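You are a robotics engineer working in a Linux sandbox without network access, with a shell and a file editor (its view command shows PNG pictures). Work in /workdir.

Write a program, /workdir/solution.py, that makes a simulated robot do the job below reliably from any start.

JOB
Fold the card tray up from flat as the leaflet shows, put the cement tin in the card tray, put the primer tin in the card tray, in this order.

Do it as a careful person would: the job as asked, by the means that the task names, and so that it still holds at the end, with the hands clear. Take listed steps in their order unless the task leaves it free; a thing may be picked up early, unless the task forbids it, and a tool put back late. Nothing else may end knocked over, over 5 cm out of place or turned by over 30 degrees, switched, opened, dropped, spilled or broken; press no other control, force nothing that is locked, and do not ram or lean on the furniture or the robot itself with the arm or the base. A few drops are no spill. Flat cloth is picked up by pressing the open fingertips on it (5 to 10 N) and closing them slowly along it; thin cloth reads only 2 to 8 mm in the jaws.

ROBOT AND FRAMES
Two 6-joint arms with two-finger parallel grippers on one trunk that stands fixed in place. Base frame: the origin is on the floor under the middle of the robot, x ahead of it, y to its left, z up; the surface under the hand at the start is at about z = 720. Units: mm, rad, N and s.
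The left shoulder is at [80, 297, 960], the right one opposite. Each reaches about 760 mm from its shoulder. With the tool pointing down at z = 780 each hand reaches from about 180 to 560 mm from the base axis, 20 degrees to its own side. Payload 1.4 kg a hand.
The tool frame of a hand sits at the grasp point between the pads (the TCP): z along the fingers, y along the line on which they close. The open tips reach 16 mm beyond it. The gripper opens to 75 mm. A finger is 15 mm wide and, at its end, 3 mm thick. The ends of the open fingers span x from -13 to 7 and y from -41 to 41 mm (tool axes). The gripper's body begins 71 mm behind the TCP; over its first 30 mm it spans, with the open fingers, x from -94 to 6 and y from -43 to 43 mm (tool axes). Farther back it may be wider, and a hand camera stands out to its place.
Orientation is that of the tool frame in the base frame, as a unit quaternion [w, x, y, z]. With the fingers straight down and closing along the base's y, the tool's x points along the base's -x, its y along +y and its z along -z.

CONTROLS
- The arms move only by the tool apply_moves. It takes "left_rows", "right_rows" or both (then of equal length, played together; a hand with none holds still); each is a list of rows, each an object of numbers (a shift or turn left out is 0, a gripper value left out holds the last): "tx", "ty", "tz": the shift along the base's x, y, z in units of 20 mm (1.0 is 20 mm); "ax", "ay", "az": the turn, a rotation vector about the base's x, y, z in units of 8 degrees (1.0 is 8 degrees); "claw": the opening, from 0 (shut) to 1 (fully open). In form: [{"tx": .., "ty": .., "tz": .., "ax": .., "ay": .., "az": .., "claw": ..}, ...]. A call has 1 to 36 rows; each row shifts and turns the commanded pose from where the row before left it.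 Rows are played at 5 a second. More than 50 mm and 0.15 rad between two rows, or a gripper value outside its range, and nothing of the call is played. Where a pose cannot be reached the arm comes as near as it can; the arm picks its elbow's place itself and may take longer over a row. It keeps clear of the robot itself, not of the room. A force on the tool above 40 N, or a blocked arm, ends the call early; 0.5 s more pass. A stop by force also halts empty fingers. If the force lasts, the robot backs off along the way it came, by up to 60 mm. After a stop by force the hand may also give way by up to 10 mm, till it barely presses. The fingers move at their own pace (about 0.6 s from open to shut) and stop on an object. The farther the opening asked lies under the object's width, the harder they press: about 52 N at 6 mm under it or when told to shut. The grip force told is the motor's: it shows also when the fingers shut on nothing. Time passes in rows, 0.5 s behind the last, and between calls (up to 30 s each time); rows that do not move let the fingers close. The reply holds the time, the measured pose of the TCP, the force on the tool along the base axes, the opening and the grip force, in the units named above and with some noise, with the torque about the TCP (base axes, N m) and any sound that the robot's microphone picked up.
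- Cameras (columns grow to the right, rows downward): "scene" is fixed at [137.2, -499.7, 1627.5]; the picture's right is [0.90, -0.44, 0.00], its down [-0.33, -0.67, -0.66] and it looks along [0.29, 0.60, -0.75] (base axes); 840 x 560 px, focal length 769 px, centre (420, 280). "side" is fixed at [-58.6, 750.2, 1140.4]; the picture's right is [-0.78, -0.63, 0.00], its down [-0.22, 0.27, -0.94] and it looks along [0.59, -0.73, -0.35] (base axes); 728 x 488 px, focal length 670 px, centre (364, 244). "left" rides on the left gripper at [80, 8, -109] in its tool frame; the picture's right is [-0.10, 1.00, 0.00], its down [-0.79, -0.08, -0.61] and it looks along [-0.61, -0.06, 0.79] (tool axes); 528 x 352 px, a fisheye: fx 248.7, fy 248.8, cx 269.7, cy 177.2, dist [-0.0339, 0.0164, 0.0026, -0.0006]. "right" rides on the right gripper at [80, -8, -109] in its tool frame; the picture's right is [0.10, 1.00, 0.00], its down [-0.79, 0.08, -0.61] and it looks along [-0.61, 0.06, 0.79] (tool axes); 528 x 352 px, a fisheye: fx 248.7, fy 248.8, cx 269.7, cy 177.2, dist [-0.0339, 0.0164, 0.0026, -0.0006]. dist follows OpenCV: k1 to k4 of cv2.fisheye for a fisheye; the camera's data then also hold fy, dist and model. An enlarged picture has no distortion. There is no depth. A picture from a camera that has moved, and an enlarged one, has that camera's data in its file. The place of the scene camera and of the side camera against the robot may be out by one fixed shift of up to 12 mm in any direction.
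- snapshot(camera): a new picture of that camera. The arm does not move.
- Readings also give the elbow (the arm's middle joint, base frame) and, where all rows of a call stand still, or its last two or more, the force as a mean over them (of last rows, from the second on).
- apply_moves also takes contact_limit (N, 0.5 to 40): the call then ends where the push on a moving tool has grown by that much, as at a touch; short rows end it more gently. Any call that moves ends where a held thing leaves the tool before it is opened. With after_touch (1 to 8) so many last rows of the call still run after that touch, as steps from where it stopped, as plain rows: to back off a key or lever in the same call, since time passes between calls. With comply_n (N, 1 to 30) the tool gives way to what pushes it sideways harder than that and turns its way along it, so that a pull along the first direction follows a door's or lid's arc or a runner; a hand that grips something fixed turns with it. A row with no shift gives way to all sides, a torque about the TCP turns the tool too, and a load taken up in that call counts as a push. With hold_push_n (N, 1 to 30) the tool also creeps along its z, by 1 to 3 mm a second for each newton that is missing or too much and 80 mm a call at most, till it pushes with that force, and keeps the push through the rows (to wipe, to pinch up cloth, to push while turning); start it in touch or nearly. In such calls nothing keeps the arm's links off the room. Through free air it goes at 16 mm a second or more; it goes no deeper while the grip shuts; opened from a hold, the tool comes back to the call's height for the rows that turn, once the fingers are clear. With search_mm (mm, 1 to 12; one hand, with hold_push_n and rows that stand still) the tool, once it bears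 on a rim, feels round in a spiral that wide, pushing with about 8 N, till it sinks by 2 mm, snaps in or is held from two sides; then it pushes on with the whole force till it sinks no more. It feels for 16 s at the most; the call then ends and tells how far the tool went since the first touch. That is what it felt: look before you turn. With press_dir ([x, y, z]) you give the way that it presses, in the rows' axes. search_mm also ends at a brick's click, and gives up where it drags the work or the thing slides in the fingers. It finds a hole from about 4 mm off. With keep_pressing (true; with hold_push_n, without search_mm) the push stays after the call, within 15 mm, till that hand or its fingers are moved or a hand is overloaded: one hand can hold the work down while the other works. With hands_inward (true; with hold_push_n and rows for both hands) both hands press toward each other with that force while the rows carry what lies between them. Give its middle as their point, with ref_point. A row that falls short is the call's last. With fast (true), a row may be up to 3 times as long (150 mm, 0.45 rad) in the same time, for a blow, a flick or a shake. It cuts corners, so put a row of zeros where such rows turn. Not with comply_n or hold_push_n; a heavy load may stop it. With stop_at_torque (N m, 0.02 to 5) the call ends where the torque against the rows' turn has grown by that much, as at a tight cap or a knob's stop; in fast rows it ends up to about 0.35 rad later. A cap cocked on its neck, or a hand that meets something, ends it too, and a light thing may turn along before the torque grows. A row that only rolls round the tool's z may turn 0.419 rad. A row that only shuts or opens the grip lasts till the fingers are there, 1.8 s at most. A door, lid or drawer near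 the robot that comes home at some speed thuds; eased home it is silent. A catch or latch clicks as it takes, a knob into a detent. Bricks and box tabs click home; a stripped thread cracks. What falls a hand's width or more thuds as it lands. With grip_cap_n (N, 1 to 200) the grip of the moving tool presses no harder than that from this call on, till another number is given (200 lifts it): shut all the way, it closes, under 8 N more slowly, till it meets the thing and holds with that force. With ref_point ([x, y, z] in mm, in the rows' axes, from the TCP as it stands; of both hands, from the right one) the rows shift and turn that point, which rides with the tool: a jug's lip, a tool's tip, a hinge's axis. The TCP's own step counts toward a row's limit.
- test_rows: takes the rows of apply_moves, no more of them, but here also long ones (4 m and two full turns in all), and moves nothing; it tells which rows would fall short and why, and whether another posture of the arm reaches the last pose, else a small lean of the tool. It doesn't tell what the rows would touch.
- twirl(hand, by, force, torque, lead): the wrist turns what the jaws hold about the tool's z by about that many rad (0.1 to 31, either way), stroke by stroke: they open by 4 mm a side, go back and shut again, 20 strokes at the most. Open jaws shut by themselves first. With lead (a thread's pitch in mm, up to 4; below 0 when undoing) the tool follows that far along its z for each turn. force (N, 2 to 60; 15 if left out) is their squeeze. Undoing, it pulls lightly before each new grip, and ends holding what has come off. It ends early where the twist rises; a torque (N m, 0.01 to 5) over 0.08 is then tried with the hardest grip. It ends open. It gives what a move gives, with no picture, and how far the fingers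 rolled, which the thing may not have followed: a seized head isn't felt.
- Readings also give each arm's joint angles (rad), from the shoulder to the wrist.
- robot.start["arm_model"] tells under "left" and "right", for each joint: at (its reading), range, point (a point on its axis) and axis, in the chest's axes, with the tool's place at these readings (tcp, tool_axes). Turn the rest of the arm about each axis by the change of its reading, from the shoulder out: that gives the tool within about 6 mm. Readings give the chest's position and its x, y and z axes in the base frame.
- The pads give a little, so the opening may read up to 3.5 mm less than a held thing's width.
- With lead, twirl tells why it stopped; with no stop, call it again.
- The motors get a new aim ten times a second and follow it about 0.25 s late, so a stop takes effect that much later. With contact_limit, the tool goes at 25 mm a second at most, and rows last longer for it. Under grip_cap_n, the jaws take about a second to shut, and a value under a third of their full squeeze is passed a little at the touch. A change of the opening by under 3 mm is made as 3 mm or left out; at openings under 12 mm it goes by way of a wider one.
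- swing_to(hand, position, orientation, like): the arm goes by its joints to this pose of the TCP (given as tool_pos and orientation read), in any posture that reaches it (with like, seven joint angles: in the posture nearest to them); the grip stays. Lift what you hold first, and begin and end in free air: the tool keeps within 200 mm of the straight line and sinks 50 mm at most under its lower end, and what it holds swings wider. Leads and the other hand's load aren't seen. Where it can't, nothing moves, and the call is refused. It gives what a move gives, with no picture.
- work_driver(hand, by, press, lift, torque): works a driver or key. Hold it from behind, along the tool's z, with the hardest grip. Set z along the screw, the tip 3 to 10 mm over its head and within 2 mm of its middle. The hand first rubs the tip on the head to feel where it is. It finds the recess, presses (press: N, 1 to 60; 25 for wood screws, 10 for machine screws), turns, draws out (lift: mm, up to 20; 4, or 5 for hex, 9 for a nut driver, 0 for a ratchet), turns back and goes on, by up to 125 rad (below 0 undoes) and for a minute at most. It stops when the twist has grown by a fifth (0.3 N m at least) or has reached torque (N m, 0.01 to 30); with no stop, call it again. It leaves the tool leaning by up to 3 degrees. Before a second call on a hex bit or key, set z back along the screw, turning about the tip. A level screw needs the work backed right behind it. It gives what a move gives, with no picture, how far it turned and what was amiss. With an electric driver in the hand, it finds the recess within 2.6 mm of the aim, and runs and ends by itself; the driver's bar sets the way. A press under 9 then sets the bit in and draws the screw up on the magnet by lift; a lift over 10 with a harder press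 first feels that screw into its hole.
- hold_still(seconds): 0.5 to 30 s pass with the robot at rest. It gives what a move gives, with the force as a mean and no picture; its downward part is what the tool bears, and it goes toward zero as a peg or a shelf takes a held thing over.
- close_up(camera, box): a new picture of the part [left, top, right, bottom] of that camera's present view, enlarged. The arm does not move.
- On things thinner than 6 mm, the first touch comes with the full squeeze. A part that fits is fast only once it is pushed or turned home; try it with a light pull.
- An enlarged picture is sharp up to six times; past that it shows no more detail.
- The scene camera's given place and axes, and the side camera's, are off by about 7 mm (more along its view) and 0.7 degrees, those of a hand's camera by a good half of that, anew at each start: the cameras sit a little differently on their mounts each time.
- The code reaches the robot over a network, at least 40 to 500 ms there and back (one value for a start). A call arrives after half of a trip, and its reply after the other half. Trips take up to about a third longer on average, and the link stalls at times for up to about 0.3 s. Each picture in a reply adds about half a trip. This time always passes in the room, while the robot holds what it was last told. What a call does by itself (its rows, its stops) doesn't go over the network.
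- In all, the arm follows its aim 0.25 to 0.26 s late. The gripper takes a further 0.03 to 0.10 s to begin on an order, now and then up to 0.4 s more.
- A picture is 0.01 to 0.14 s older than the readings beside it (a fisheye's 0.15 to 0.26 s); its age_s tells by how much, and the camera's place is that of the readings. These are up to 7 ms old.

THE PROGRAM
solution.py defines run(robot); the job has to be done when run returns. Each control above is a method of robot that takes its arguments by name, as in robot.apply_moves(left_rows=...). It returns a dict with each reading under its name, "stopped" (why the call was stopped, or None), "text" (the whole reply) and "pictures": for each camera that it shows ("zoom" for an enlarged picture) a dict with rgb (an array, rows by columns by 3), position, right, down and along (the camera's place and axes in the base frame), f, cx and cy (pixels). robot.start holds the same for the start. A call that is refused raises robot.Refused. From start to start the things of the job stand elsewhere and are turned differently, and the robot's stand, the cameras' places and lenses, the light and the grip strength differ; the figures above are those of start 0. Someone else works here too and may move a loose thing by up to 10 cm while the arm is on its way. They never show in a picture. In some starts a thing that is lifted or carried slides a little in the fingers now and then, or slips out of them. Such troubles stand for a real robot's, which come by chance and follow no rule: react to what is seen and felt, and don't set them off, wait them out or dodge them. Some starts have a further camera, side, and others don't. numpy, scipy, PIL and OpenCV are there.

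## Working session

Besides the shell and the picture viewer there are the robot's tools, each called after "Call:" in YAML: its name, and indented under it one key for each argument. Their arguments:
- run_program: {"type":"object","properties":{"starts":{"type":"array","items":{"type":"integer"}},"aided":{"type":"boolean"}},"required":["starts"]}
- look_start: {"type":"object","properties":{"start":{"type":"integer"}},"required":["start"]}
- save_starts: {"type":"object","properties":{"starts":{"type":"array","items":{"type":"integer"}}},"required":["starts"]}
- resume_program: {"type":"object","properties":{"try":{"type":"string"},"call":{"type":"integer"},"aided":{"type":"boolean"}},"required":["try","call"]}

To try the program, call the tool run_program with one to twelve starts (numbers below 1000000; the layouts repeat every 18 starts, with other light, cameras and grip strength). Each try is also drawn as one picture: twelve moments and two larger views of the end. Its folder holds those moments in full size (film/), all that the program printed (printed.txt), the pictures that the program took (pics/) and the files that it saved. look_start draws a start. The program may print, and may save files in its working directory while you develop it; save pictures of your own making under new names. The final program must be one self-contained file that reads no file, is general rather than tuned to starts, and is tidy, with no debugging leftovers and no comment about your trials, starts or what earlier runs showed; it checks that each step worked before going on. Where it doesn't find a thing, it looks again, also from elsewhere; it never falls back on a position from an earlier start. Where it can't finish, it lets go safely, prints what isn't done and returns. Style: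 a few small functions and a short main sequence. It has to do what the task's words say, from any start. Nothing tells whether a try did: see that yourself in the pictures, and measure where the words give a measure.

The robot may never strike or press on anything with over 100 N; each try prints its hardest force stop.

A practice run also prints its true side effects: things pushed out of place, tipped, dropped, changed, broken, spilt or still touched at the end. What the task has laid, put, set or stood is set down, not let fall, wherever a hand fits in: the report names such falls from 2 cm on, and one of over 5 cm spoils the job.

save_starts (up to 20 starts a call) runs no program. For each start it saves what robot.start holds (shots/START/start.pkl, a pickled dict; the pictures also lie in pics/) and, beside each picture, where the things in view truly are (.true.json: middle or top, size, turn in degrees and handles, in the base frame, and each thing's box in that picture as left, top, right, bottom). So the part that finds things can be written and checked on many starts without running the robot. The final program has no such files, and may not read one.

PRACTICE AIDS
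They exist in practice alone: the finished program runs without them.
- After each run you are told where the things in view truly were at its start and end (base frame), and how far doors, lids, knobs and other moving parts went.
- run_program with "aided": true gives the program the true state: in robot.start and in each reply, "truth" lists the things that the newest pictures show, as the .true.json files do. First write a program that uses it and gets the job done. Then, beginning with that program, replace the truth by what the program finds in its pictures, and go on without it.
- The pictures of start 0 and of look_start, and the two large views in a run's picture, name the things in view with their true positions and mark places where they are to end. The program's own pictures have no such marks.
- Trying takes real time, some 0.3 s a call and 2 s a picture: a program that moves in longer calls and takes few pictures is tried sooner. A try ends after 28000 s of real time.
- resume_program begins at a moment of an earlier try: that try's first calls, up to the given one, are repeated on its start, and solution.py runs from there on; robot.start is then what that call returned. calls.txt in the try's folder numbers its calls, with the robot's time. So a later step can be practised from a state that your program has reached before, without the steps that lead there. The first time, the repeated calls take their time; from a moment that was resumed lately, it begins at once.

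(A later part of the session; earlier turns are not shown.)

```bash
cd /workdir; cat src/a_geo.py; cat src/b_vis.py
```

```text
"""Fold the card tray up from flat, then stand the cement tin and the primer tin in it.

Lengths are in mm, angles in degrees. The tray's own axes are u (along it, toward the robot's left),
v (across it, toward the robot) and h (up from the counter).
"""
import cv2
import numpy as np
from scipy.spatial import ConvexHull
from scipy.spatial.transform import Rotation

X, Y, Z = np.eye(3)
TABLE, CARD, BOARD = 720.0, 2.5, 9.0


class Trouble(Exception):
    """A step did not go as planned."""


# ---------------------------------------------------------------- geometry

def unit(v):
    v = np.asarray(v, float)
    return v / (np.linalg.norm(v, axis=-1, keepdims=True) + 1e-12)


def rot(axis, angle):
    return Rotation.from_rotvec(unit(axis) * np.radians(angle)).as_matrix()


def turn_of(R):
    return np.degrees(Rotation.from_matrix(R).as_rotvec())


def axes(z, x):
    """The orientation with this z axis whose x axis lies nearest to x."""
    z = unit(z)
    x = unit(x - z * (x @ z))
    return np.stack([x, np.cross(z, x), z], 1)


def pose(R=np.eye(3), p=(0, 0, 0)):
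    T = np.eye(4)
    T[:3, :3], T[:3, 3] = R, p
    return T


def apply(T, points):
    return np.asarray(points, float) @ T[:3, :3].T + T[:3, 3]


def about(point, axis, angle):
    R = rot(axis, angle)
    return pose(R, point - R @ point)


def nudge(x):
    return pose(Rotation.from_rotvec(np.radians(x[3:6])).as_matrix(), x[:3])


def up(T, height):
    return pose(p=(0, 0, height)) @ T


def back(T, distance):
    return T @ pose(p=(0, 0, -distance))


def on_table(x, y, turn):
    return pose(rot(Z, turn), (x, y, TABLE))


# ---------------------------------------------------------------- the card

def make_panels():
    """name: (parent, point on the hinge, hinge axis, outline in the flat blank, the outline's folded sides)"""
    panels = {'floor': (None, None, None, np.array([(1, -1), (1, 1), (-1, 1), (-1, -1)]) * (108.3, 51.5), None)}
    wall = np.array([(104.8, 51.5), (104.8, 99.8), (-104.8, 99.8), (-104.8, 51.5)])
    ear = np.array([(104.8, 54.8), (147.5, 54.8), (151.5, 58.6), (151.5, 81.3), (127, 96.2), (104.8, 97.6)])
    outer = np.array([(108.3, -53), (156.3, -53), (156.3, 53), (108.3, 53)])
    top = np.array([(156.3, -48.8), (163, -48.4), (163, 48.4), (156.3, 48.8)])
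    inner = np.array([(163, -48.4), (208, -45.8), (208, -10), (211, -8), (211, 8), (208, 10), (208, 45.8), (163, 48.4)])
    for s in (1, -1):
        panels['wall', s] = ('floor', 51.5 * s * Y, s * X, wall * (1, s), (0, 2, 3))
    for e in (1, -1):
        for s in (1, -1):
            panels['ear', e, s] = (('wall', s), 104.8 * e * X, -e * Y, ear * (e, s), (5,))
        panels['outer', e] = ('floor', 108.3 * e * X, -e * Y, outer * (e, 1), (1, 3))
        panels['top', e] = (('outer', e), 156.3 * e * X, -e * Y, top * (e, 1), (1, 3))
        panels['inner', e] = (('top', e), 163 * e * X, -e * Y, inner * (e, 1), (7,))
    return panels


def make_rim(outline, folded):
    """Points along a panel's outline: their places, tangents, outward directions, and whether the side is cut."""
    corners, rows = np.c_[outline, np.zeros(len(outline))], []
    for i, (a, b) in enumerate(zip(corners, np.roll(corners, -1, 0))):
        tangent, count = unit(b - a), int(np.linalg.norm(b - a) / 4)
        outward = np.cross(tangent, Z)
        outward *= np.sign(outward @ (a - corners.mean(0)))
        rows += [(a + (b - a) * (k + 0.5) / count, tangent, outward, i not in folded) for k in range(count)]
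    return [np.array(column) for column in zip(*rows)]


PANELS = make_panels()
HINGES = list(PANELS)[1:]
RIMS = {name: make_rim(*PANELS[name][3:]) for name in HINGES}
HULLS = {name: ConvexHull(panel[3]).equations for name, panel in PANELS.items()}
FRONT, BACK = ('wall', 1), ('wall', -1)
FLAP = [('outer', 1), ('top', 1), ('inner', 1)]
FLAP_SHAPES = [(0, 0, 0), (22, 8, 4), (48, 8, 4), (48, 27, 3), (50, 57, 10), (50, 55, 33), (50, 45, 60), (90, 88, 92)]


def panel_poses(place, angles, lift=(0, 0, 0)):
    """The pose of each panel. A panel's own frame is that of the flat blank, with z = 0 inside the card."""
    poses = {'floor': up(on_table(*place), CARD / 2) @ nudge(np.r_[0, 0, lift, 0])}
    for name in HINGES:
        parent, point, axis = PANELS[name][:3]
        poses[name] = poses[parent] @ about(point, axis, angles.get(name, 0.0))
    return poses


def outlines(poses):
    """The outline of each panel in the base frame, finely divided."""
    for name, T in poses.items():
        corners = np.c_[PANELS[name][3], np.zeros(len(PANELS[name][3]))]
        yield apply(T, np.linspace(corners, np.roll(corners, -1, 0), 8, axis=1).reshape(-1, 3))


def nearest_panel(eye, points, poses, skip):
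    """For the sight line through each point, the distance to the nearest other panel, the point's being 1."""
    nearest = np.full(len(points), np.inf)
    for name, T in poses.items():
        if name != skip:
            origin, way = (eye - T[:3, 3]) @ T[:3, :3], (points - eye) @ T[:3, :3]
            s = -origin[2] / np.where(np.abs(way[:, 2]) < 1e-9, 1e-9, way[:, 2])
            spot, hull = origin[:2] + way[:, :2] * s[:, None], HULLS[name]
            inside = (spot @ hull[:, :2].T + hull[:, 2] < 0.5).all(1) & (s > 0)
            nearest = np.where(inside, np.minimum(nearest, s), nearest)
    return nearest


# ---------------------------------------------------------------- pictures

class View:
    """A picture, balanced to the counter's white, with its lens and its pose T in the base frame."""

    def __init__(self, picture):
        self.lens = picture
        frame = np.stack([picture[key] for key in ('right', 'down', 'along')], 1)
        self.given = self.T = pose(Rotation.from_matrix(frame).as_matrix(), picture['position'])
        rgb = cv2.GaussianBlur(picture['rgb'].astype(np.float32), (0, 0), 0.7)
        grey = rgb.min(2)
        rgb *= 200 / np.median(rgb[grey >= np.percentile(grey, 80)], axis=0)
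        self.red, self.green, self.blue = r, g, b = cv2.split(rgb)
        self.light = rgb.max(2)
        self.chroma = np.minimum(r, g * 1.15) - b
        self.yellow = self.chroma / (self.light + 12)
        # 1 on card, -1 on anything else that is bright, 0 in the dark, where a hand may hide the card
        self.card = np.where(self.yellow > 0.42, 1, np.where(self.light > 100, -1, 0)).astype(np.float32)

    def pixels(self, points, T=None):
        T, lens = self.T if T is None else T, self.lens
        x, y, z = np.moveaxis((np.asarray(points, float) - T[:3, 3]) @ T[:3, :3], -1, 0)
        if lens.get('model') == 'fisheye':
            radius = np.hypot(x, y) + 1e-9
            angle = np.minimum(np.arctan2(radius, z), 2.0)
            s = angle * np.polyval([*lens['dist'][::-1], 1], angle ** 2) / radius
            return np.stack([lens['cx'] + lens['f'] * x * s, lens['cy'] + lens['fy'] * y * s], -1)
        s = lens['f'] / np.maximum(z, 1e-3)
        return np.stack([lens['cx'] + x * s, lens['cy'] + y * s], -1) - 0.5

    def normals(self, points, tangent, outward):
        """Where edges lie in the picture, and their outward normals there."""
        uv = self.pixels(points)
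        normal = unit(self.pixels(points + tangent) - uv)[:, ::-1] * (1, -1)
        return uv, normal * np.sign(((self.pixels(points + outward) - uv) * normal).sum(1))[:, None]

    def silhouette(self, poses):
        return fill(self.light.shape, [self.pixels(line) for line in outlines(poses)])


def sample(image, uv, outside=0.0):
    grid = np.clip(uv, -9, 9999).astype(np.float32).reshape(-1, uv.shape[-2], 2)
    return cv2.remap(image, grid, None, cv2.INTER_LINEAR, borderValue=outside).reshape(uv.shape[:-1])


def fill(shape, polygons):
    mask = np.zeros(shape, np.uint8)
    for polygon in polygons:
        cv2.fillPoly(mask, [np.round(np.clip(polygon, -9999, 9999)).astype(np.int32)], 1)
    return mask


def table_grid(x0, x1, y0, y1, step, z):
    x, y = np.meshgrid(np.arange(x0, x1, step), np.arange(y0, y1, step))
    return np.stack([x, y, np.full(x.shape, z)], -1)


def steepest_fall(image, uv, normal, reach):
    """Along each normal, the place where the image falls most steeply, and the size of that fall."""
    steps = np.arange(-reach - 1.5, reach + 1.6, 0.5)
    line = sample(image, uv[:, None] + normal[:, None] * steps[:, None], np.nan)
    fall, steps = np.nan_to_num(line[:, :-4] - line[:, 4:]), steps[2:-2]
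    best = (fall * np.exp(-0.5 * (steps / (reach + 1)) ** 2))[:, 1:-1].argmax(1) + 1
    a, b, c = (fall[np.arange(len(uv)), best + k] for k in (-1, 0, 1))
    offset = steps[best] + 0.5 * np.clip(0.5 * (a - c) / np.minimum(a - 2 * b + c, -1e-6), -1, 1)
    return uv + normal * offset[:, None], b


def rim_matches(view, poses, reach):
    """For each panel: visible points of its outline, the edges that the picture shows for them, their normals."""
    eye, matches = view.T[:3, 3], []
    for name, (spot, tangent, outward, cut) in RIMS.items():
        T = poses[name]
        R, sight = T[:3, :3], (eye - apply(T, spot)) @ T[:3, :3]
        far, sight = np.linalg.norm(sight, axis=1), unit(sight)
        facing, pixel = (sight * outward).sum(1), far / view.lens['f']
        side = np.where(cut[:, None], Z * np.sign(sight[:, 2:]), unit(outward - sight * facing[:, None]))
        local, cut_width = spot + side * CARD / 2, np.maximum(CARD * facing / pixel, 0) * cut
        points, outward = apply(T, local), outward @ R.T
        ok = (np.abs(sight[:, 2]) > 0.15) & ((points - eye) @ view.T[:3, 2] > 0.3 * far)
        ok &= nearest_panel(eye, points, poses, name) > 1 - 1.5 / far
        beside = points + outward * np.maximum(2.5 * pixel, 3)[:, None]
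        ok &= (cut_width > 1.5) | np.isinf(nearest_panel(eye, beside, poses, name))
        if ok.any():
            uv, normal = view.normals(points[ok], tangent[ok] @ R.T, outward[ok])
            edge, fall = steepest_fall(view.chroma, uv, normal, reach)
            within, beyond = edge - 2.5 * normal, edge + normal * (cut_width[ok, None] + 3.5)
            good = (sample(view.yellow, within) > 0.38) & (fall > 0.2 * sample(view.chroma, within))
            good &= sample(view.light, beyond) > 0.45 * sample(view.light, within)
            matches.append((name, local[ok][good], edge[good], normal[good]))
    return matches


def agreement(view, poses):
    """How well the picture bears out the card's outline, from -1 to 1."""
    mask = view.silhouette(poses)
    wide, narrow = np.ones((21, 21)), np.ones((5, 5))
    inside = cv2.erode(mask, narrow) > cv2.erode(mask, wide)
    outside = cv2.dilate(mask, wide) > cv2.dilate(mask, narrow)
    votes = np.r_[view.card[inside], -view.card[outside]]
    return votes.sum() / (np.abs(votes).sum() + 100)


def flute_score(view, poses, name):
    """How much of a panel's upper cut edge falls on the dark flutes that show in cut corrugated card."""
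    spot, _, outward, cut = RIMS[name]
    points = apply(poses[name], spot)
    sight = unit(view.T[:3, 3] - points)
    points = points[cut & ((sight * (outward @ poses[name][:3, :3].T)).sum(1) > 0.3)]
    closed = cv2.morphologyEx(view.light, cv2.MORPH_CLOSE, np.ones((7, 7)))
    flutes = cv2.GaussianBlur(1 - view.light / (closed + 1), (0, 0), 1.5)
    return sample(flutes, view.pixels(np.r_[points, [view.T[:3, 3] - view.T[:3, 2]]])).sum()


def search_card(views, place, angles, turns, step=5.0):
    """The rough place (x, y, turn) at which the card, folded by these angles, best covers what looks like card."""
    grid, half, best = table_grid(100, 900, -400, 850, step, TABLE), int(260 / step), (-np.inf,)
    seen = [sample(view.card, view.pixels(grid)) for view in views]
    for turn in turns:
        lines, score = list(outlines(panel_poses((*place[:2], turn), angles))), 0
        for view, card in zip(views, seen):
            eye = view.T[:3, 3]
            cast = [eye + (line - eye) * (eye[2] - TABLE) / (eye[2] - line[:, 2:]) for line in lines]
            shape = fill((2 * half + 1,) * 2, [(line[:, :2] - place[:2]) / step + half for line in cast])
            kernel = 2 * shape.astype(np.float32) - cv2.dilate(shape, np.ones((7, 7)))
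            score = score + cv2.filter2D(card, -1, kernel / np.abs(kernel).sum(), borderType=cv2.BORDER_CONSTANT)
        _, top, _, (i, j) = cv2.minMaxLoc(score)
        best = max(best, (top, *grid[j, i, :2], turn))
    return np.array(best[1:])


def find_counter_edge(view, near):
    """The x of the counter's front edge before the place near, and the edge's contrast."""
    grid, best = table_grid(-300, -60, -180, 181, 1.0, 0)[::10], (-np.inf, 0)
    for turn in np.arange(-8, 8.1, 0.25):
        points = apply(on_table(*near[:2], turn), grid)
        light = np.log(sample(view.light, view.pixels(points), np.nan) + 10)
        rise = np.nan_to_num(light[:, 6:] - light[:, :-6]) + np.nan_to_num(light[:, 4:-2] - light[:, 2:-4])
        score = np.percentile(rise, 35, axis=0)
        best = max(best, (score.max(), points[len(points) // 2, score.argmax() + 3, 0]))
    return best[1], best[0]


def finger_outline(opening):
    """Points, tangents and outward directions of the open fingers' silhouette, in tool axes."""
    y = opening / 2 + 0.57
    parts = [((6.1, y + 2.9, 13), (6.1, y + 5.0, 0), 6, Y), ((6.1, y + 5.0, 0), (6.1, y + 8.3, -15), 6, Y),
             ((6.1, y + 8.3, -15), (6.1, y + 19.1, -40), 8, Y), ((-9.5, y, 13), (-33, y, -20), 14, -Y),
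             ((6.1, y + 0.9, 15.3), (6.1, y + 1.9, 15.3), 4, Z)]
    rows = [np.array([a + np.subtract(b, a) * (k + 0.5) / count, unit(np.subtract(b, a)), outward]) * (1, side, 1)
            for side in (1, -1) for a, b, count, outward in parts for k in range(count)]
    return np.array(rows).transpose(1, 0, 2)


def fit_mount(view, tool, opening):
    """A hand camera's true pose in tool axes, from where it sees the open fingers."""
    mount, x = np.linalg.inv(tool) @ view.T, np.zeros(6)
    points, tangent, outward = finger_outline(opening)
    prior = np.diag(np.array([3, 3, 4.5, 0.2, 0.2, 0.2]) ** -2.0)
    for reach in (14, 10, 6, 3, 2):
        view.T = mount @ nudge(x)
        uv, normal = view.normals(points, tangent, outward)
        edge, fall = steepest_fall(-view.light, uv, normal, reach)
        for _ in range(3):
            misses = np.array([((view.pixels(points, mount @ nudge(x + d)) - edge) * normal).sum(1)[fall > 15]
                               for d in 0.01 * np.eye(7, 6, -1)])
            H, g = robust_terms(misses[0], (misses[1:] - misses[0]).T / 0.01, reach / 3)
            x -= np.linalg.solve(H + prior, g + prior @ x)
    return mount @ nudge(x)


def robust_terms(miss, jacobian, scale):
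    """The Gauss-Newton matrix and gradient, with little weight on misses well over scale."""
    weight = 1 / (1 + (miss / scale) ** 2) / max(scale, 1.2) ** 2
    return jacobian.T @ (jacobian * weight[:, None]), jacobian.T @ (weight * miss)


def label_colour(view, tin):
    """From 0 to 1: how much each pixel looks like this tin's label, green for cement and blue for primer."""
    lead = view.green - np.maximum(view.red, view.blue) if tin == 'cement' else view.blue - np.maximum(view.red, view.green)
    return np.clip(lead / (view.light + 10) * (8 if tin == 'cement' else 5) - 0.4, 0, 1)


def tin_scores(view, colour, feet):
    """For a tin standing at each of these places: the colour on its label, less that right around the label."""
    toward = unit((view.T[:3, 3] - feet) * (1, 1, 0))[..., None, :]

    def mean_at(spots):
        radius, angle, height = np.array(spots, float).T[:, :, None]
        offset = radius * (toward * np.cos(np.radians(angle)) + np.cross(Z, toward) * np.sin(np.radians(angle)))
        return sample(colour, view.pixels(feet[..., None, :] + offset + height * Z)).mean(-1)
    label = [(26, angle, height) for angle in (-72, -45, -15, 15, 45, 72) for height in (6, 16, 26, 47)]
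    around = [(30, angle, height) for angle in (-85, 85) for height in (6, 20, 34, 47)]
    around += [(radius, angle, height) for angle in (-50, -15, 15, 50) for radius, height in ((27, 0), (25, 55))]
    return mean_at(label) - mean_at(around + [(0, 0, 70)] * 4)


def find_tin(view, tin, area, floor):
    """The foot of the tin that stands at the height floor within area (x0, x1, y0, y1), and a score up to 1."""
    colour = label_colour(view, tin)
    for step in (5.0, 1.0):
        feet = table_grid(*area, step, floor).reshape(-1, 3)
        scores = tin_scores(view, colour, feet)
        foot = feet[scores > scores.max() - 0.03]
        foot = foot[np.linalg.norm(foot - feet[scores.argmax()], axis=1) < 10].mean(0)
        area = around(foot, 10)
    return foot, scores.max()


def around(point, half):
    return point[0] - half, point[0] + half, point[1] - half, point[1] + half
```

```bash
cd /workdir; cat src/c_arm.py
```

```text
# ---------------------------------------------------------------- the arms

TIP = pose(p=(0, 0, 16))
STIFFNESS = np.array([80, 80, 80, 10, 10, 10.0])  # of the joints, in N m per rad
JOINTS = [0, 1, 3, 4, 5, 6]  # the readings of the six joints that move


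class Chain:
    """Forward and inverse kinematics of one arm."""

    def __init__(self, start, name):
        model, chest = start['arm_model'][name], np.array(start['chest position'])
        self.at, self.limits = np.array(model['at'])[JOINTS], np.array(model['range'])[JOINTS]
        self.points, self.axes = np.array(model['point'])[JOINTS] + chest, unit(np.array(model['axis'])[JOINTS])
        self.tool = pose(Rotation.from_matrix(np.array(model['tool_axes']).T).as_matrix(), model['tcp'] + chest)

    def forward(self, q):
        """The tool's pose, and each joint's axis and a point on it."""
        T, directions, points = np.eye(4), [], []
        turns = Rotation.from_rotvec(self.axes * (q - self.at)[:, None]).as_matrix()
        for turn, axis, point in zip(turns, self.axes, self.points):
            directions.append(T[:3, :3] @ axis)
            points.append(apply(T, point))
            T = T @ pose(turn, point - turn @ point)
        return T @ self.tool, np.array(directions), np.array(points)

    def inverse(self, goal, q, offset):
        """The joint angles near q that reach goal, within the limits shifted by offset; None if there are none."""
        for _ in range(60):
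            T, directions, points = self.forward(q)
            miss = np.r_[(goal - T)[:3, 3] / 200, np.radians(turn_of(goal[:3, :3] @ T[:3, :3].T))]
            if np.abs(miss).max() < 2e-4:
                return q
            J = np.r_[np.cross(directions, T[:3, 3] - points).T / 200, directions.T]
            step = np.linalg.solve(J.T @ J + 2e-4 * np.eye(6), J.T @ miss)
            q = np.clip(q + step * min(1, 0.4 / np.abs(step).max()), *(self.limits.T + offset + [[0.03], [-0.03]]))
        return None


class Hand:
    """One arm. It takes and gives true poses of the fingertips' middle, allowing for the errors of its readings."""

    def __init__(self, world, name):
        self.world, self.name, self.chain = world, name, Chain(world.reply, name)
        self.command, self.seen_at, self.holding = self.read(), self.joints(), 0.0
        self.mount = fit_mount(View(world.reply['pictures'][name]), self.read(), self.get('opening'))

    def get(self, key):
        return self.world.reply[f'{self.name}_{key}']

    def joints(self):
        return np.array(self.get('joint angles'))[JOINTS]

    def read(self):
        return pose(Rotation.from_quat(np.roll(self.get('orientation'), -1)).as_matrix(), self.get('tool_pos'))

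    def tool(self, error):
        true = pose(p=error[6:]) @ self.chain.forward(self.joints() + np.radians(error[:6]))[0]
        return true @ np.linalg.inv(self.chain.forward(self.joints())[0]) @ self.read()

    def tip(self):
        return self.tool(self.world.x[ERROR[self.name]]) @ TIP

    def solve(self, tips, push=(0, 0, 0)):
        """The joint readings to ask for so that the fingertips pass these poses, pushing with the force push."""
        error = self.world.x[ERROR[self.name]]
        offset, shift = np.radians(error[:6]), pose(p=-error[6:])
        q, commands = self.joints() + offset, []
        for tip in tips:
            goal = shift @ tip @ np.linalg.inv(TIP)
            q = self.chain.inverse(goal, q, offset)
            if q is None and not commands:
                q = self.chain.inverse(goal, self.chain.at * (1, 1, 1, 1, 1, 0), offset)
            if q is None:
                raise Trouble(f'the {self.name} hand cannot reach {tip[:3, 3].round()}')
            directions, points = self.chain.forward(q)[1:]
            commands.append(q - offset + np.cross(directions, (shift @ tip)[:3, 3] - points) @ push / 1000 / STIFFNESS)
        return commands

    def reaches(self, *tips):
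        try:
            return bool(self.solve(tips))
        except Trouble:
            return False

    def rows_to(self, goal, step, angle):
        shift, turn = (goal - self.command)[:3, 3], turn_of(goal[:3, :3] @ self.command[:3, :3].T)
        count = int(np.ceil(max(1, np.linalg.norm(shift) / step, np.linalg.norm(turn) / angle)))
        self.command = goal
        return [dict(zip(('tx', 'ty', 'tz', 'ax', 'ay', 'az'), (np.r_[shift / 20, turn / 8] / count).tolist()))] * count

    def rows(self, joints, step, angle):
        return [row for q in joints for row in self.rows_to(self.chain.forward(q)[0], step, angle)]

    def play(self, rows, opening=None, rest=0, **options):
        """Play rows. A stop, a pose out of reach and a lost grip are troubles; card that yields to the jaws is not."""
        if opening is not None:
            rows = [dict(rows[0], claw=opening / 75)] + rows[1:]
        rows, hands = rows + [{}] * rest, self.world.hands.values()
        for first in range(0, len(rows), 36):
            reply = self.world.call('apply_moves', **{self.name + '_rows': rows[first:first + 36]}, **options)
            short = 'out of reach' in reply['text']
            for hand in hands if reply['stopped'] else [self] * short:
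                hand.command = hand.read()
            if any(hand.get('opening') < 0.5 * hand.holding for hand in hands):
                raise Trouble('the grip was lost')
            if short or reply['stopped'] and 'left the tool' not in reply['stopped']:
                raise Trouble(reply['stopped'] or f'the {self.name} hand fell short')
            if reply['stopped']:
                return

    def move(self, *tips, opening=None, rest=0, step=25, angle=7, push=(0, 0, 0)):
        self.play(self.rows(self.solve(tips, push), step, angle), opening, rest)

    def travel(self, tip, opening=None, rest=2):
        """Go to tip through free air, with all joints turning evenly."""
        now, goal = self.joints(), self.solve([tip])[0]
        self.play(self.rows(np.linspace(now, goal, 2 + int(np.abs(goal - now).max() / 0.1))[1:], 40, 8.4), opening, rest)

    def settle(self, tip):
        """Go to tip in free air, and make up for the sag and friction of the joints."""
        self.move(tip, step=15, rest=1)
        goal, self.command = self.command, self.read()
        self.play(self.rows_to(goal, 10, 5), rest=1)

    def squeeze(self, force):
        self.play([{}], opening=0, rest=2, grip_cap_n=force)

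    def pinch(self, width, force=60):
        """Shut the jaws, and check that they hold something about this thick."""
        self.squeeze(force)
        if abs(self.get('opening') - width) > 1.1 + 0.08 * width:
            raise Trouble(f'the {self.name} jaws read {self.get("opening")} mm, not {width}')
        self.holding = width

    def let_go(self, opening=36, rise=25):
        """Take the load off the arm, open the jaws, and draw back along the fingers."""
        tip, self.holding = self.tip(), 0.0
        self.move(tip, opening=(opening + self.get('opening')) / 2, rest=2)
        self.move(back(tip, 20), back(tip, 35), up(back(tip, 50), rise), opening=opening, step=15)


# ---------------------------------------------------------------- what is known

PLACE, LIFT, ANGLES = slice(0, 3), slice(3, 6), slice(6, 18)
ERROR = {'left': slice(18, 27), 'right': slice(27, 36), 'scene': slice(36, 42), 'side': slice(42, 48)}
NEAR, WIDE = (12, 8, 5, 3, 2), (30, 20, 12, 8, 5, 3, 2)  # how far from the expected edges to look, in pixels


class World:
    """The card's place and hinge angles and the errors of arms and cameras, as a mean x and a covariance."""

    def __init__(self, robot):
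        self.robot, self.reply, self.edge, self.clicks, self.tins = robot, robot.start, None, 0, {}
        arm, camera = [1.0, 1.5, 1.5, 4, 3, 3, 12, 12, 8], [8, 8, 8, 0.5, 0.5, 0.5]
        self.x = np.r_[450, 250, 90, np.zeros(45)]
        self.cov = np.diag(np.r_[30, 30, 10, np.full(15, 0.01), arm, arm, camera, camera] ** 2)
        self.hands = {name: Hand(self, name) for name in ('left', 'right')}
        self.left, self.right = self.hands.values()
        self.fixed = [name for name in ('scene', 'side') if name in robot.start['pictures']]

    def call(self, control, **arguments):
        reply = getattr(self.robot, control)(**arguments)
        self.reply = reply if 'left_tool_pos' in reply else self.reply
        self.clicks += 'click' in reply['text']
        return reply

    def frame(self):
        return on_table(*self.x[PLACE])

    def angles(self, x=None):
        return dict(zip(HINGES, (self.x if x is None else x)[ANGLES]))

    def angle(self, hinge):
        return self.angles()[hinge]

    def poses(self, x=None, changed=()):
        x = self.x if x is None else x
        return panel_poses(x[PLACE], {**self.angles(x), **dict(changed)}, x[LIFT])

    def reset(self, part, value, sigma):
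        index = np.arange(len(self.x))[part]
        self.x[index] = value
        self.cov[index, :] = self.cov[:, index] = 0
        self.cov[index, index] = np.square(sigma)

    def expect(self, hinge, angle, sigma=3):
        self.reset([ANGLES.start + HINGES.index(hinge)], angle, sigma)

    def loosen(self, shift, turn):
        self.cov[PLACE, PLACE] += np.diag(np.square([shift, shift, turn]))

    def flip(self):
        """Name the card's parts anew after it has been turned round."""
        order = np.arange(len(self.x))
        order[ANGLES] = [ANGLES.start + HINGES.index((name[0], *(-k for k in name[1:]))) for name in HINGES]
        self.x, self.cov = self.x[order], self.cov[np.ix_(order, order)]
        self.x[2] = (self.x[2] + 270) % 360 - 90

    def camera(self, name, view, x):
        if name in self.hands:
            return self.hands[name].tool(x[ERROR[name]]) @ self.hands[name].mount
        return view.given @ nudge(x[ERROR[name]])

    def view(self, name):
        view = View(self.call('snapshot', camera=name)['pictures'][name])
        view.T = self.camera(name, view, self.x)
        return view

    def fit(self, name, view, reaches):
        """Fit everything to the card's edges in a view of the camera name."""
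        if name in self.hands:
            hand = self.hands[name]
            moved, hand.seen_at = min(1.0, 0.1 + np.linalg.norm(hand.joints() - hand.seen_at)), hand.joints()
            self.cov[ERROR[name], ERROR[name]] += np.diag([0.04] * 6 + [1.0] * 3) * moved
        x, prior, steps = self.x.copy(), np.linalg.inv(self.cov), 0.01 * np.eye(len(self.x))
        view.T = self.camera(name, view, x)
        for reach in reaches:
            matches = rim_matches(view, self.poses(x), reach)
            if not matches:
                return
            edge, normal = (np.concatenate([match[k] for match in matches]) for k in (2, 3))

            def misses(poses, T):
                points = np.concatenate([apply(poses[panel], local) for panel, local, _, _ in matches])
                return ((view.pixels(points, T) - edge) * normal).sum(1)
            for _ in range(2):
                poses, jacobian = self.poses(x), np.zeros((len(edge), len(x)))
                miss = misses(poses, view.T)
                for i in range(ANGLES.stop):
                    jacobian[:, i] = (misses(self.poses(x + steps[i]), view.T) - miss) / 0.01
                for i in range(len(x))[ERROR[name]]:
                    jacobian[:, i] = (misses(poses, self.camera(name, view, x + steps[i])) - miss) / 0.01
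                H, g = robust_terms(miss, jacobian, reach / 3)
                x = x - np.linalg.solve(prior + H, prior @ (x - self.x) + g)
                view.T = self.camera(name, view, x)
        self.x, self.cov = x, np.linalg.inv(prior + H)

    def measure(self, view, hinge):
        """Find the angle of a long wall or an ear, or the shape of the left flap, with no guess to start from."""
        if hinge in FLAP:
            shape = max(FLAP_SHAPES, key=lambda s: (view.card * view.silhouette(self.poses(changed=zip(FLAP, s)))).sum())
            for part, angle in zip(FLAP, shape):
                self.expect(part, angle, 5 if 0 < shape[0] < 90 else 1)
        else:
            self.expect(hinge, max(range(0, 104, 2), key=lambda a: flute_score(view, self.poses(changed={hinge: a}), hinge)))

    def look(self, name, reaches=NEAR, measure=()):
        """Take a picture and fit the card to it. It is a trouble if the card is not about where it should be."""
        before, view = (self.x.copy(), self.cov.copy()), self.view(name)
        self.fit(name, view, reaches)
        for hinge in measure:
            self.measure(view, hinge)
        if measure:
            self.fit(name, view, (3, 2))
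        if agreement(view, self.poses()) < 0.5:
            self.x, self.cov = before
            raise Trouble('the card is not where it was')
        return view
```

```bash
cd /workdir; cat dev/act.py; echo ------; cat dev/e14.py
```

```text
def between(A, B, f):
    """The pose a share f of the way from A to B."""
    R = Rot.from_rotvec(np.radians(rv(B[:3, :3] @ A[:3, :3].T)) * f).as_matrix() @ A[:3, :3]
    return pose(R, A[:3, 3] + f * (B[:3, 3] - A[:3, 3]))
def up(T, h):
    return pose(p=(0, 0, h)) @ T
def flat(x, y, turn):
    return pose(rot(Z, turn), (x, y, TABLE))
def reachable(hand, tips):
    q = None
    for T in tips:
        q = hand.command_for(T, q)[1]
        if q is None: return False
    return True
def drag(w, hand, goal, spots):
    """Slide the card to the frame goal with the open fingertips pressed on it."""
    start = w.frame(); goal = between(start, goal, 1.35)
    for spot in spots:
        if reachable(hand, [between(start, goal, f) @ spot for f in np.linspace(0, 1, 5)] + [up(start @ spot, 60), up(goal @ spot, 60)]): break
    else: raise Trouble('no spot')
    hand.move(up(start @ spot, 60), claw=75, rest=2); w.look(hand.name)
    start = w.frame()
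    spot = up(spot, CARD)
    hand.settle(up(start @ spot, 5), tries=1)
    push = np.array([0, 0, -10.0])
    hand.move(start @ spot, load=push / 5, step=4)
    hand.move(start @ spot, load=push, step=8)
    way = unit((goal @ spot)[:3, 3] - (start @ spot)[:3, 3])
    hand.move(*[between(start, goal, f) @ spot for f in np.linspace(0, 1, 7)[1:]], step=10, deg=4, rest=2, load=push + 5 * way)
    now = hand.tip() @ np.linalg.inv(spot)
    hand.move(now @ spot, load=push, step=10)
    hand.move(up(now @ spot, 5), up(now @ spot, 70), rest=2)
    now = between(start, now, 1 / 1.35)
    w.x[PLACE] = *now[:2, 3], w.x[2] + rv(now[:3, :3] @ start[:3, :3].T)[2]
    print('dragged', w.x[:3], 'goal', goal[:2, 3])
    w.loosen(10, 4); w.look(hand.name, tag='drag', reaches=(30, 20, 12, 8, 5, 3, 2))
FRONT, BACK = ('wall', 1), ('wall', -1)
def wall_at(frame, angle):
    return up(frame, CARD / 2) @ about(np.array([0, 51.5, 0]), X, angle)
def on_wall(u, height, lean):
    """Fingertips across the front wall, in that panel's frame."""
    return pose(aim(-Y, -X) @ rot(Y, lean), (u, 51.5 + height, 0))
def pinch_overhang(w, hand, u=70, slope=38):
    """Take the front wall, which lies over the counter's edge, by its faces. Returns the grip."""
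    def jaws(below=0.0, back=0.0):
        R = (wall_at(w.frame(), slope) @ on_wall(u, 0, 10))[:3, :3]
        return pose(R, apply(w.frame(), (u, 50.5, 10.5))) @ pose(p=(0, below, -back))
    hand.travel(wall_at(w.frame(), 90) @ on_wall(u, 100, 10), claw=75)
    hand.move(wall_at(w.frame(), 60) @ on_wall(u, 90, 10), jaws(12, 60), rest=2)
    w.look(hand.name, tag='pinch0')
    hand.move(jaws(12, 5), step=15)
    hand.settle(jaws(4))
    hand.move(jaws(), step=5)
    hand.grip(0, 60)
    w.x[:2] = apply(w.frame(), (0, -13, 0))[:2]
    w.expect(FRONT, slope - 2, 4); w.loosen(6, 2); w.forget(LIFT, (3, 2, 0.5), (1, 1, 0))
    w.look(hand.name, tag='pinch1', reaches=WIDE)
    held = apply(np.linalg.inv(w.poses()[FRONT]), hand.tip()[:3, 3])
    w.forget(LIFT, 0.01, 0)
    print('held', held - (0, 51.5, 0), hand.get('opening'), hand.get('gripper_force'))
    return on_wall(held[0], held[1] - 51.5, 10)
def take(w, hand, target, opening=40):
    """Bring the open fingers down over a standing panel, and shut them on it. target() is the fingertips' pose."""
    hand.travel(target() @ pose(p=(0, 0, -65)), claw=opening, rest=2)
    w.look(hand.name)
    hand.move(target() @ pose(p=(0, 0, -10)), step=15)
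    hand.settle(target(), tries=1)
    hand.grip(0, 60)
def take_wall(w, hand, u, lean):
    grip = on_wall(u, 17, lean)
    take(w, hand, lambda: wall_at(w.frame(), w.angle(FRONT)) @ grip)
    return grip
def shift_tray(w, hand, x, y, turn):
    rest = w.angle(FRONT)
    grip = take_wall(w, hand, 0, 0)
    carry(w, hand, grip, [(x, y, turn, rest + 3)])
    let_go(hand); w.loosen(6, 3); w.expect(FRONT, rest, 3)
def carry(w, hand, grip, stations, press=0.0):
    """Lead the held front wall through stations (x, y, turn, angle of the wall)."""
    now, tips = np.r_[w.x[PLACE], w.angle(FRONT)], []
    for station in np.array(stations, float):
        n = int(max(1, np.abs(station - now)[2:].max() / 7))
        tips += [wall_at(flat(*s[:3]), s[3]) @ grip for s in np.linspace(now, station, n + 1)[1:]]
        now = station
    ok = hand.move(*tips, step=15, deg=7.9, rest=1, load=(0, 0, -press))
    frame = hand.tip() @ np.linalg.inv(wall_at(np.eye(4), now[3]) @ grip)
    w.x[PLACE] = *frame[:2, 3], now[2]
    w.expect(FRONT, now[3], 3)
    return ok
def let_go(hand, opening=36):
    tip = hand.tip()
    hand.play(hand.rows([tip], claw=opening / 2) + [{}] * 2 + hand.rows([tip @ pose(p=(0, 0, -20))], claw=opening, step=10)
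              + hand.rows([up(tip @ pose(p=(0, 0, -50)), 25)]))
WIDE = (30, 20, 12, 8, 5, 3, 2)
def view_pose(w, e, u=130):
    return w.frame() @ pose(aim(-Z, -e * X), (e * u, 0, 100))
def inspect(w, hand, e, tag=None, u=130):
    hand.travel(view_pose(w, e, u), claw=75, rest=2)
    return w.look(hand.name, tag=tag, reaches=WIDE)
def fold_ear(w, hand, e, s, most=158):
    ear, wall = ('ear', e, s), ('wall', s)
    grip = pose(aim(-s * Y, -s * e * X) @ rot(Y, 0 if s > 0 else -20), (e * (104.8 + (31 if s > 0 else 36)), s * (51.5 + 17), 0))
    def at(lean, angle):
        return panel_poses(w.x[PLACE], {wall: lean, ear: angle})[ear] @ grip
    rest, angle = w.angle(wall), w.angle(ear)
    lean = rest if s > 0 else 86
    take(w, hand, lambda: at(lean, angle)); report(w, 'ear grip', hand)
    rows = []
    for a in np.linspace(angle, most, 16)[1:]:
        rows += hand.rows([at(np.interp(a - angle, (0, 40), (lean, 88)), a)], deg=7.9, load=(0, 0, -np.interp(a, (0, 90), (3, 10))))
    hand.play(rows + [{}]); see(w, 'ear max', hand)
    hand.move(*[at(np.interp(a, (88, 110), (lean, 88)), a) for a in np.linspace(most, 88, 8)[1:]], deg=7.9, rest=1, load=(0, 0, -2))
    let_go(hand, 30)
    w.expect(ear, 84, 12); w.expect(wall, rest, 4); w.loosen(6, 4)
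def survey(w):
    L = w.hands['left']
    L.move(pose(DOWN, (290, 260, 900)), rest=2)
    v = View(w.call('snapshot', camera='left')['pictures']['left']); w.update({'left': v})
    E, sc = find_edge(v, w.camera('left', v, w.x), w.x[:2]); print('edge', E[:3, 3], sc, w.x[:3])
    w.edge = E[0, 3]
def to_edge(w, hand, spots):
    goal = flat(w.edge + 42, 480, 90)
    for _ in range(5):
        if abs(w.x[0] - goal[0, 3]) < 10 and abs(w.x[2] - 90) < 4 and abs(w.x[1] - 480) < 20: return
        drag(w, hand, goal, [pose(aim(-Z, Y), (0, v, 0)) for v in spots])
def at_flap(w, u, h, tilt, opening):
    """The jaws along the tray, with the tip of the leading finger at (u, h)."""
    t = np.radians(tilt)
    return w.frame() @ pose(aim((-np.sin(t), 0, -np.cos(t)), Y), (u + opening / 2 * np.cos(t), 10, h - opening / 2 * np.sin(t)))
def hold(w, R, grip, tilt=0, press=0, angle=90):
    frame = w.frame() @ about(np.array([-108.3, 0, 0]), -Y, tilt)
    return R.move(wall_at(frame, angle) @ grip, step=8, deg=4, rest=1, load=(0, 0, -press))
RIDGE = np.array([-24, 0, -23.0])
def on_ears(w, h, u=110):
    t = np.radians(50)
    return w.frame() @ pose(aim((-np.sin(t), 0, -np.cos(t)), Z), (u, 0, h)) @ pose(p=-RIDGE)
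def at_end(w, u=-105, v=-10, h=10, tilt=0):
    t = np.radians(42)
    return w.frame() @ about(np.array([-108.3, 0, 0]), -Y, tilt) @ pose(aim((0, -np.sin(t), -np.cos(t)), -Z), (u, v, h))
SWEEP = ((168, 45, 50, 10, -1, 1), (150, 64, 50, 25, -1.5, 0.7), (122, 76, 50, 38, -2, 0), (90, 72, 50, 38, -3.5, -1), (77, 58, 33, 38, -3.5, -2.5), (70, 36, 15, 42, -4, -4), (76, 16, 0, 36, -3, -4))
def sweep(w, L, stations, bias):
    for u, h, tilt, o, fu, fh in stations:
        goal = at_flap(w, u, h, tilt, o)
        L.move(pose(p=bias) @ goal, claw=o, step=8, deg=5, rest=1, load=w.frame()[:3, :3] @ (fu, 0, fh))
        miss = goal[:3, 3] - L.tip()[:3, 3]; bias += 0.7 * miss
        see(w, f'{u},{h} miss {miss @ w.frame()[:3, :3]}')
def tip_tray(w, R, grip, tilt, press):
    R.move(w.frame() @ about(np.array([-108.3, 0, 0]), -Y, tilt) @ grip, step=8, deg=4, rest=1, load=(0, 0, -press))
def straighten(w, L, R, s):
    wall = ('wall', s)
    grip = pose(aim(-s * Y, -X), (50 if s < 0 else 66, s * (51.5 + 17), 0))
    def at(angle): return panel_poses(w.x[PLACE], {wall: angle})[wall] @ grip
    take(w, L, lambda: at(w.angle(wall)))
    R.grip(0, 25)
    L.move(at(w.angle(wall)), load=(0, 0, -6), step=8)
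    L.move(at(90), at(100), load=(0, 0, -10), deg=3, step=8, rest=3); see(w, 'straight', L, R)
    R.grip(0, 60); L.move(at(92), rest=1); let_go(L)
    w.expect(wall, 91, 3); w.loosen(2, 1)
------
def run(robot):
    w = World(robot); w.begin(); L = w.hands['left']
    survey(w); e = w.edge; x2 = max(390, e + 70)
    to_edge(w, L, (0, 30, 60))
    g = pinch_overhang(w, L); report(w, 'pinched', L)
    carry(w, L, g, [(e + 70, 480, 90, 45)], 1)
    carry(w, L, g, [(*w.x[:3], 112)], 5)
    carry(w, L, g, [(*w.x[:3], 85), (e + 20, 440, 45, 85), (e + 10, 380, 0, 85), (e + 63, 400, -45, 90)], 2)
    carry(w, L, g, [(*w.x[:3], 154)], 10); see(w, 'f152', L)
    carry(w, L, g, [(*w.x[:3], 84)], 1)
    carry(w, L, g, [(e + 42, 480, -90, 84)], 0)
    let_go(L); w.loosen(6, 3); w.expect(FRONT, 78, 8); w.flip()
    inspect(w, L, -1, 'A', 60); report(w, 'released', L); est(w)
    to_edge(w, L, (15, 30, 60)); checkpoint(w, 'A')
    g = pinch_overhang(w, L); report(w, 'pinched', L)
    carry(w, L, g, [(e + 70, 480, 90, 45)], 1)
    carry(w, L, g, [(*w.x[:3], 110)], 5)
    carry(w, L, g, [(*w.x[:3], 85), (e + 70, 300, 90, 85)], 2)
    carry(w, L, g, [(*w.x[:3], 128)], 8); see(w, 'f128', L)
    carry(w, L, g, [(*w.x[:3], 85), (x2, 380, 82, 72)], 1)
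    let_go(L); w.loosen(6, 3); w.expect(FRONT, 68, 8)
    inspect(w, L, -1, 'B'); report(w, 'released', L); est(w); checkpoint(w, 'B')
    for end in (-1, 1):
        for s in (-1, 1):
            fold_ear(w, L, end, s); inspect(w, L, end, f'ear{end}{s}'); report(w, 'ear', L); est(w)
        if end < 0:
            shift_tray(w, L, x2, 240, 98); inspect(w, L, 1); report(w, 'shifted', L)
    checkpoint(w, 'ears')
```

```bash
cd /workdir; cat dev/e23.py; echo ------; cat dev/e27.py; echo ------; cat dev/e28.py; echo -----; cat dev/dbg.py; cat dev/mk.sh
```

```text
def run(robot):
    w = restore(robot); L, R = w.hands['left'], w.hands['right']
    g = take_wall(w, L, 60, 0); carry(w, L, g, [(410, 270, 110, 80)], 1); w.loosen(4, 3)
    R.travel(at_end(w, h=90), claw=45, rest=2); w.look('right', tag='R0', reaches=WIDE); est(w)
    R.move(at_end(w, h=60), rest=2); w.look('right', tag='R1'); est(w)
    R.move(at_end(w, -107, -12, h=22), step=12); R.settle(at_end(w, -106, -12), tries=1); R.grip(0, 60)
    let_go(L); see(w, 'clamped', R)
    grip = np.linalg.inv(w.frame()) @ R.tip()
    L.travel(at_flap(w, 250, 70, 50, 0), claw=0)
    tip_tray(w, R, grip, 11, 2)
    L.move(at_flap(w, 222, 12, 50, 0), step=12); L.settle(at_flap(w, 183, 10, 50, 0), tries=1); L.move(at_flap(w, 178, 24, 50, 0), step=8)
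    tip_tray(w, R, grip, 0, 3); tip_tray(w, R, grip, -3, 8); see(w, 'under', L, R); checkpoint(w, 'under')
    sweep(w, L, SWEEP[:5], np.zeros(3))
    L.move(at_flap(w, 100, 74, 50, 38), at_flap(w, 135, 76, 50, 38), at_flap(w, 175, 80, 50, 25), at_flap(w, 185, 130, 40, 25), step=12, rest=1); see(w, 'eased', L, R)
    tip_tray(w, R, grip, 0, 2)
    w.expect(('outer', 1), 48, 8); w.expect(('top', 1), 28, 10); w.expect(('inner', 1), 3, 8); w.loosen(3, 2); checkpoint(w, 'raised')
    straighten(w, L, R, -1); straighten(w, L, R, 1); see(w, 'both', R); checkpoint(w, 'both')
------
def run(robot):
    w = restore(robot); L, R = w.hands['left'], w.hands['right']
    grip = np.linalg.inv(w.frame()) @ R.tip()
    tip_tray(w, R, grip, -3, 8)
    bias = np.zeros(3)
    sweep(w, L, ((150, 64, 50, 25, -1.5, 0.7), (122, 76, 50, 38, -2, 0), (98, 68, 50, 38, -3.5, -1), (90, 56, 40, 30, -3.5, -5), (88, 46, 25, 26, -3, -9), (72, 42, 20, 42, -4, -4), (70, 26, 8, 42, -3, -4), (74, 12, 0, 38, -2, -2)), bias)
    report(w, 'down', L, R); checkpoint(w, 'down')
    for o in (28, 22, 16, 12):
        L.move(at_flap(w, 110.5 - o, 12, 0, o), claw=o, step=5, rest=2); see(w, f'o{o}', L)
    L.move(at_flap(w, 101, 12, 0, 9), claw=0, step=5, rest=5, grip_cap_n=25); see(w, 'cap25', L)
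    zoom(w, 'side', apply(w.frame(), (100, 0, 25)), 60, 'z1')
    let_go(L); see(w, 'free', L); checkpoint(w, 'end1')
------
def run(robot):
    w = restore(robot); L, R = w.hands['left'], w.hands['right']
    for n, a in (('outer', 90), ('top', 83), ('inner', 96)): w.expect((n, 1), a, 1)
    for s in (1, -1): w.expect(('ear', 1, s), 89, 1)
    def top(h): return w.frame() @ pose(aim(-Z, -X), (103, 0, h))
    L.travel(top(75), claw=30); L.settle(top(57), tries=1)
    for f in (8, 16):
        L.move(top(51), load=(0, 0, -f), step=6, rest=2); see(w, f'press{f}', L)
    L.move(top(55), top(100)); see(w, 'pressed', L)
    let_go(R, 30); R.move(up(R.tip(), 60), pose(DOWN, (380, -150, 930))); see(w, 'R free', L)
    for s in (1, -1): w.expect(('wall', s), 87, 4)
    w.loosen(3, 2); inspect(w, L, 1, 'I'); est(w); checkpoint(w, 'free')
    g = take_wall(w, L, 0, 0); a = w.angle(FRONT)
    carry(w, L, g, [(w.edge + 110, 300, 20, a), (410, 270, -70, a)], 1)
    let_go(L); w.loosen(6, 3); w.flip(); inspect(w, L, 1, 'J'); est(w); report(w, 'turned', L); checkpoint(w, 'turned')
    R.travel(at_end(w, h=90), claw=45, rest=2); w.look('right', tag='R0', reaches=WIDE); est(w)
    R.move(at_end(w, h=60), rest=2); w.look('right', tag='R1'); est(w)
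    R.move(at_end(w, -105, -12, h=22), step=12); R.settle(at_end(w, -105, -12, 14), tries=1); R.grip(0, 35); see(w, 'clamped', R)
    grip = np.linalg.inv(w.frame()) @ R.tip()
    L.travel(at_flap(w, 250, 70, 50, 0), claw=0)
    tip_tray(w, R, grip, 11, 2)
    L.move(at_flap(w, 222, 12, 50, 0), step=12); L.settle(at_flap(w, 183, 10, 50, 0), tries=1); L.move(at_flap(w, 178, 24, 50, 0), step=8)
    tip_tray(w, R, grip, 0, 3); tip_tray(w, R, grip, -3, 8); see(w, 'under', L, R); checkpoint(w, 'under2')
    sweep(w, L, ((168, 45, 50, 10, -1, 1), (150, 64, 50, 25, -1.5, 0.7), (122, 76, 50, 38, -2, 0), (98, 68, 50, 38, -3.5, -1), (90, 56, 40, 30, -3.5, -5), (88, 46, 25, 26, -3, -9), (72, 42, 20, 42, -4, -4), (70, 26, 8, 42, -3, -4), (74, 12, 0, 38, -2, -2)), np.zeros(3))
    for o in (28, 22, 16, 12):
        L.move(at_flap(w, 110.5 - o, 12, 0, o), claw=o, step=5, rest=2); see(w, f'o{o}', L)
    L.move(at_flap(w, 101, 12, 0, 9), claw=0, step=5, rest=5, grip_cap_n=25); see(w, 'cap25', L)
    let_go(L); see(w, 'free', L); checkpoint(w, 'end2')
-----
def zoom(w, cam, P, half, name):
    v = View(dict(w.lenses[cam], rgb=np.zeros((int(w.lenses[cam]['cy'] * 2), int(w.lenses[cam]['cx'] * 2), 3), 'u1'))); T = w.camera(cam, v, w.x)
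    c = v.pixels(P, T); s = half * v.pic['f'] / np.linalg.norm(np.asarray(P) - T[:3, 3]); H, W = v.light.shape
    if not (0 < c[0] < W and 0 < c[1] < H): return print('zoom off', c)
    r = w.call('close_up', camera=cam, box=[float(max(0, c[0] - 1.5 * s)), float(max(0, c[1] - s)), float(min(W, c[0] + 1.5 * s)), float(min(H, c[1] + s))])
    cv2.imwrite(name + '.jpg', r['pictures']['zoom']['rgb'][..., ::-1])
def report(w, tag, *hands):
    T = getattr(w, 'truth', {})
    s = ' '.join(''.join(a[0] for a in n.split()[2:]) + '=%d' % t['now'] for n, t in sorted(T.items()) if 'now' in t and abs(t['now']) > 3)
    t = T.get('card tray', {})
    line = f"{tag} {np.array(t.get('centre', [0])).astype(int)} {t.get('yaw')} t{t.get('tilt')} {s}"
    for h in hands:
        tip = np.linalg.inv(w.frame()) @ h.tip()
        line += f" | {h.name[0]} {tip[:3, 3]} z{(tip[:3, 2] * 57.3).round()} F{np.array(h.get('wrist_force')).round()} o{h.get('opening')}"
    print(line)
def checkpoint(w, name):
    d = {k: v for k, v in w.__dict__.items() if k not in ('robot', 'reply', 'hands', 'blocks')}
    hands = {h: {k: (v.__dict__ if k == 'chain' else v) for k, v in a.__dict__.items() if k != 'world'} for h, a in w.hands.items()}
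    pickle.dump((d, hands), open(f'ck_{name}.pkl', 'wb')); print('checkpoint', name, w.n)
def restore(robot):
    import base64
    d, hands = pickle.loads(base64.b64decode(CK))
    w = World.__new__(World); w.__dict__.update(d); w.robot = robot; w.hands = {}; w.n = 0
    for h, a in hands.items():
        hand = w.hands[h] = Hand.__new__(Hand); hand.__dict__.update(a); hand.world = w
        hand.chain = Chain.__new__(Chain); hand.chain.__dict__.update(a['chain'])
    w.reply = robot.start; w.n = d['n']
    return w
def est(w, tag=''):
    print(tag, 'est', w.x[:3], ' '.join(f"{n[0][0]}{''.join('+' if k > 0 else '-' for k in n[1:])}={w.angle(n):.0f}" for n in HINGES if abs(w.angle(n)) > 1), getattr(w, 'quality', ''))
def see(w, tag, *hands):
    w.call('snapshot', camera='scene'); report(w, tag, *hands)
#!/bin/bash
# mk.sh experiment.py [checkpoint.pkl]
cd /workdir; cat dev/lib.py dev/kin.py dev/vis.py dev/world.py dev/dbg.py dev/act.py $1 > solution.py
if [ -n "$2" ]; then echo "CK = '$(base64 -w0 $2)'" >> solution.py; fi
python3 -m py_compile solution.py; date
```

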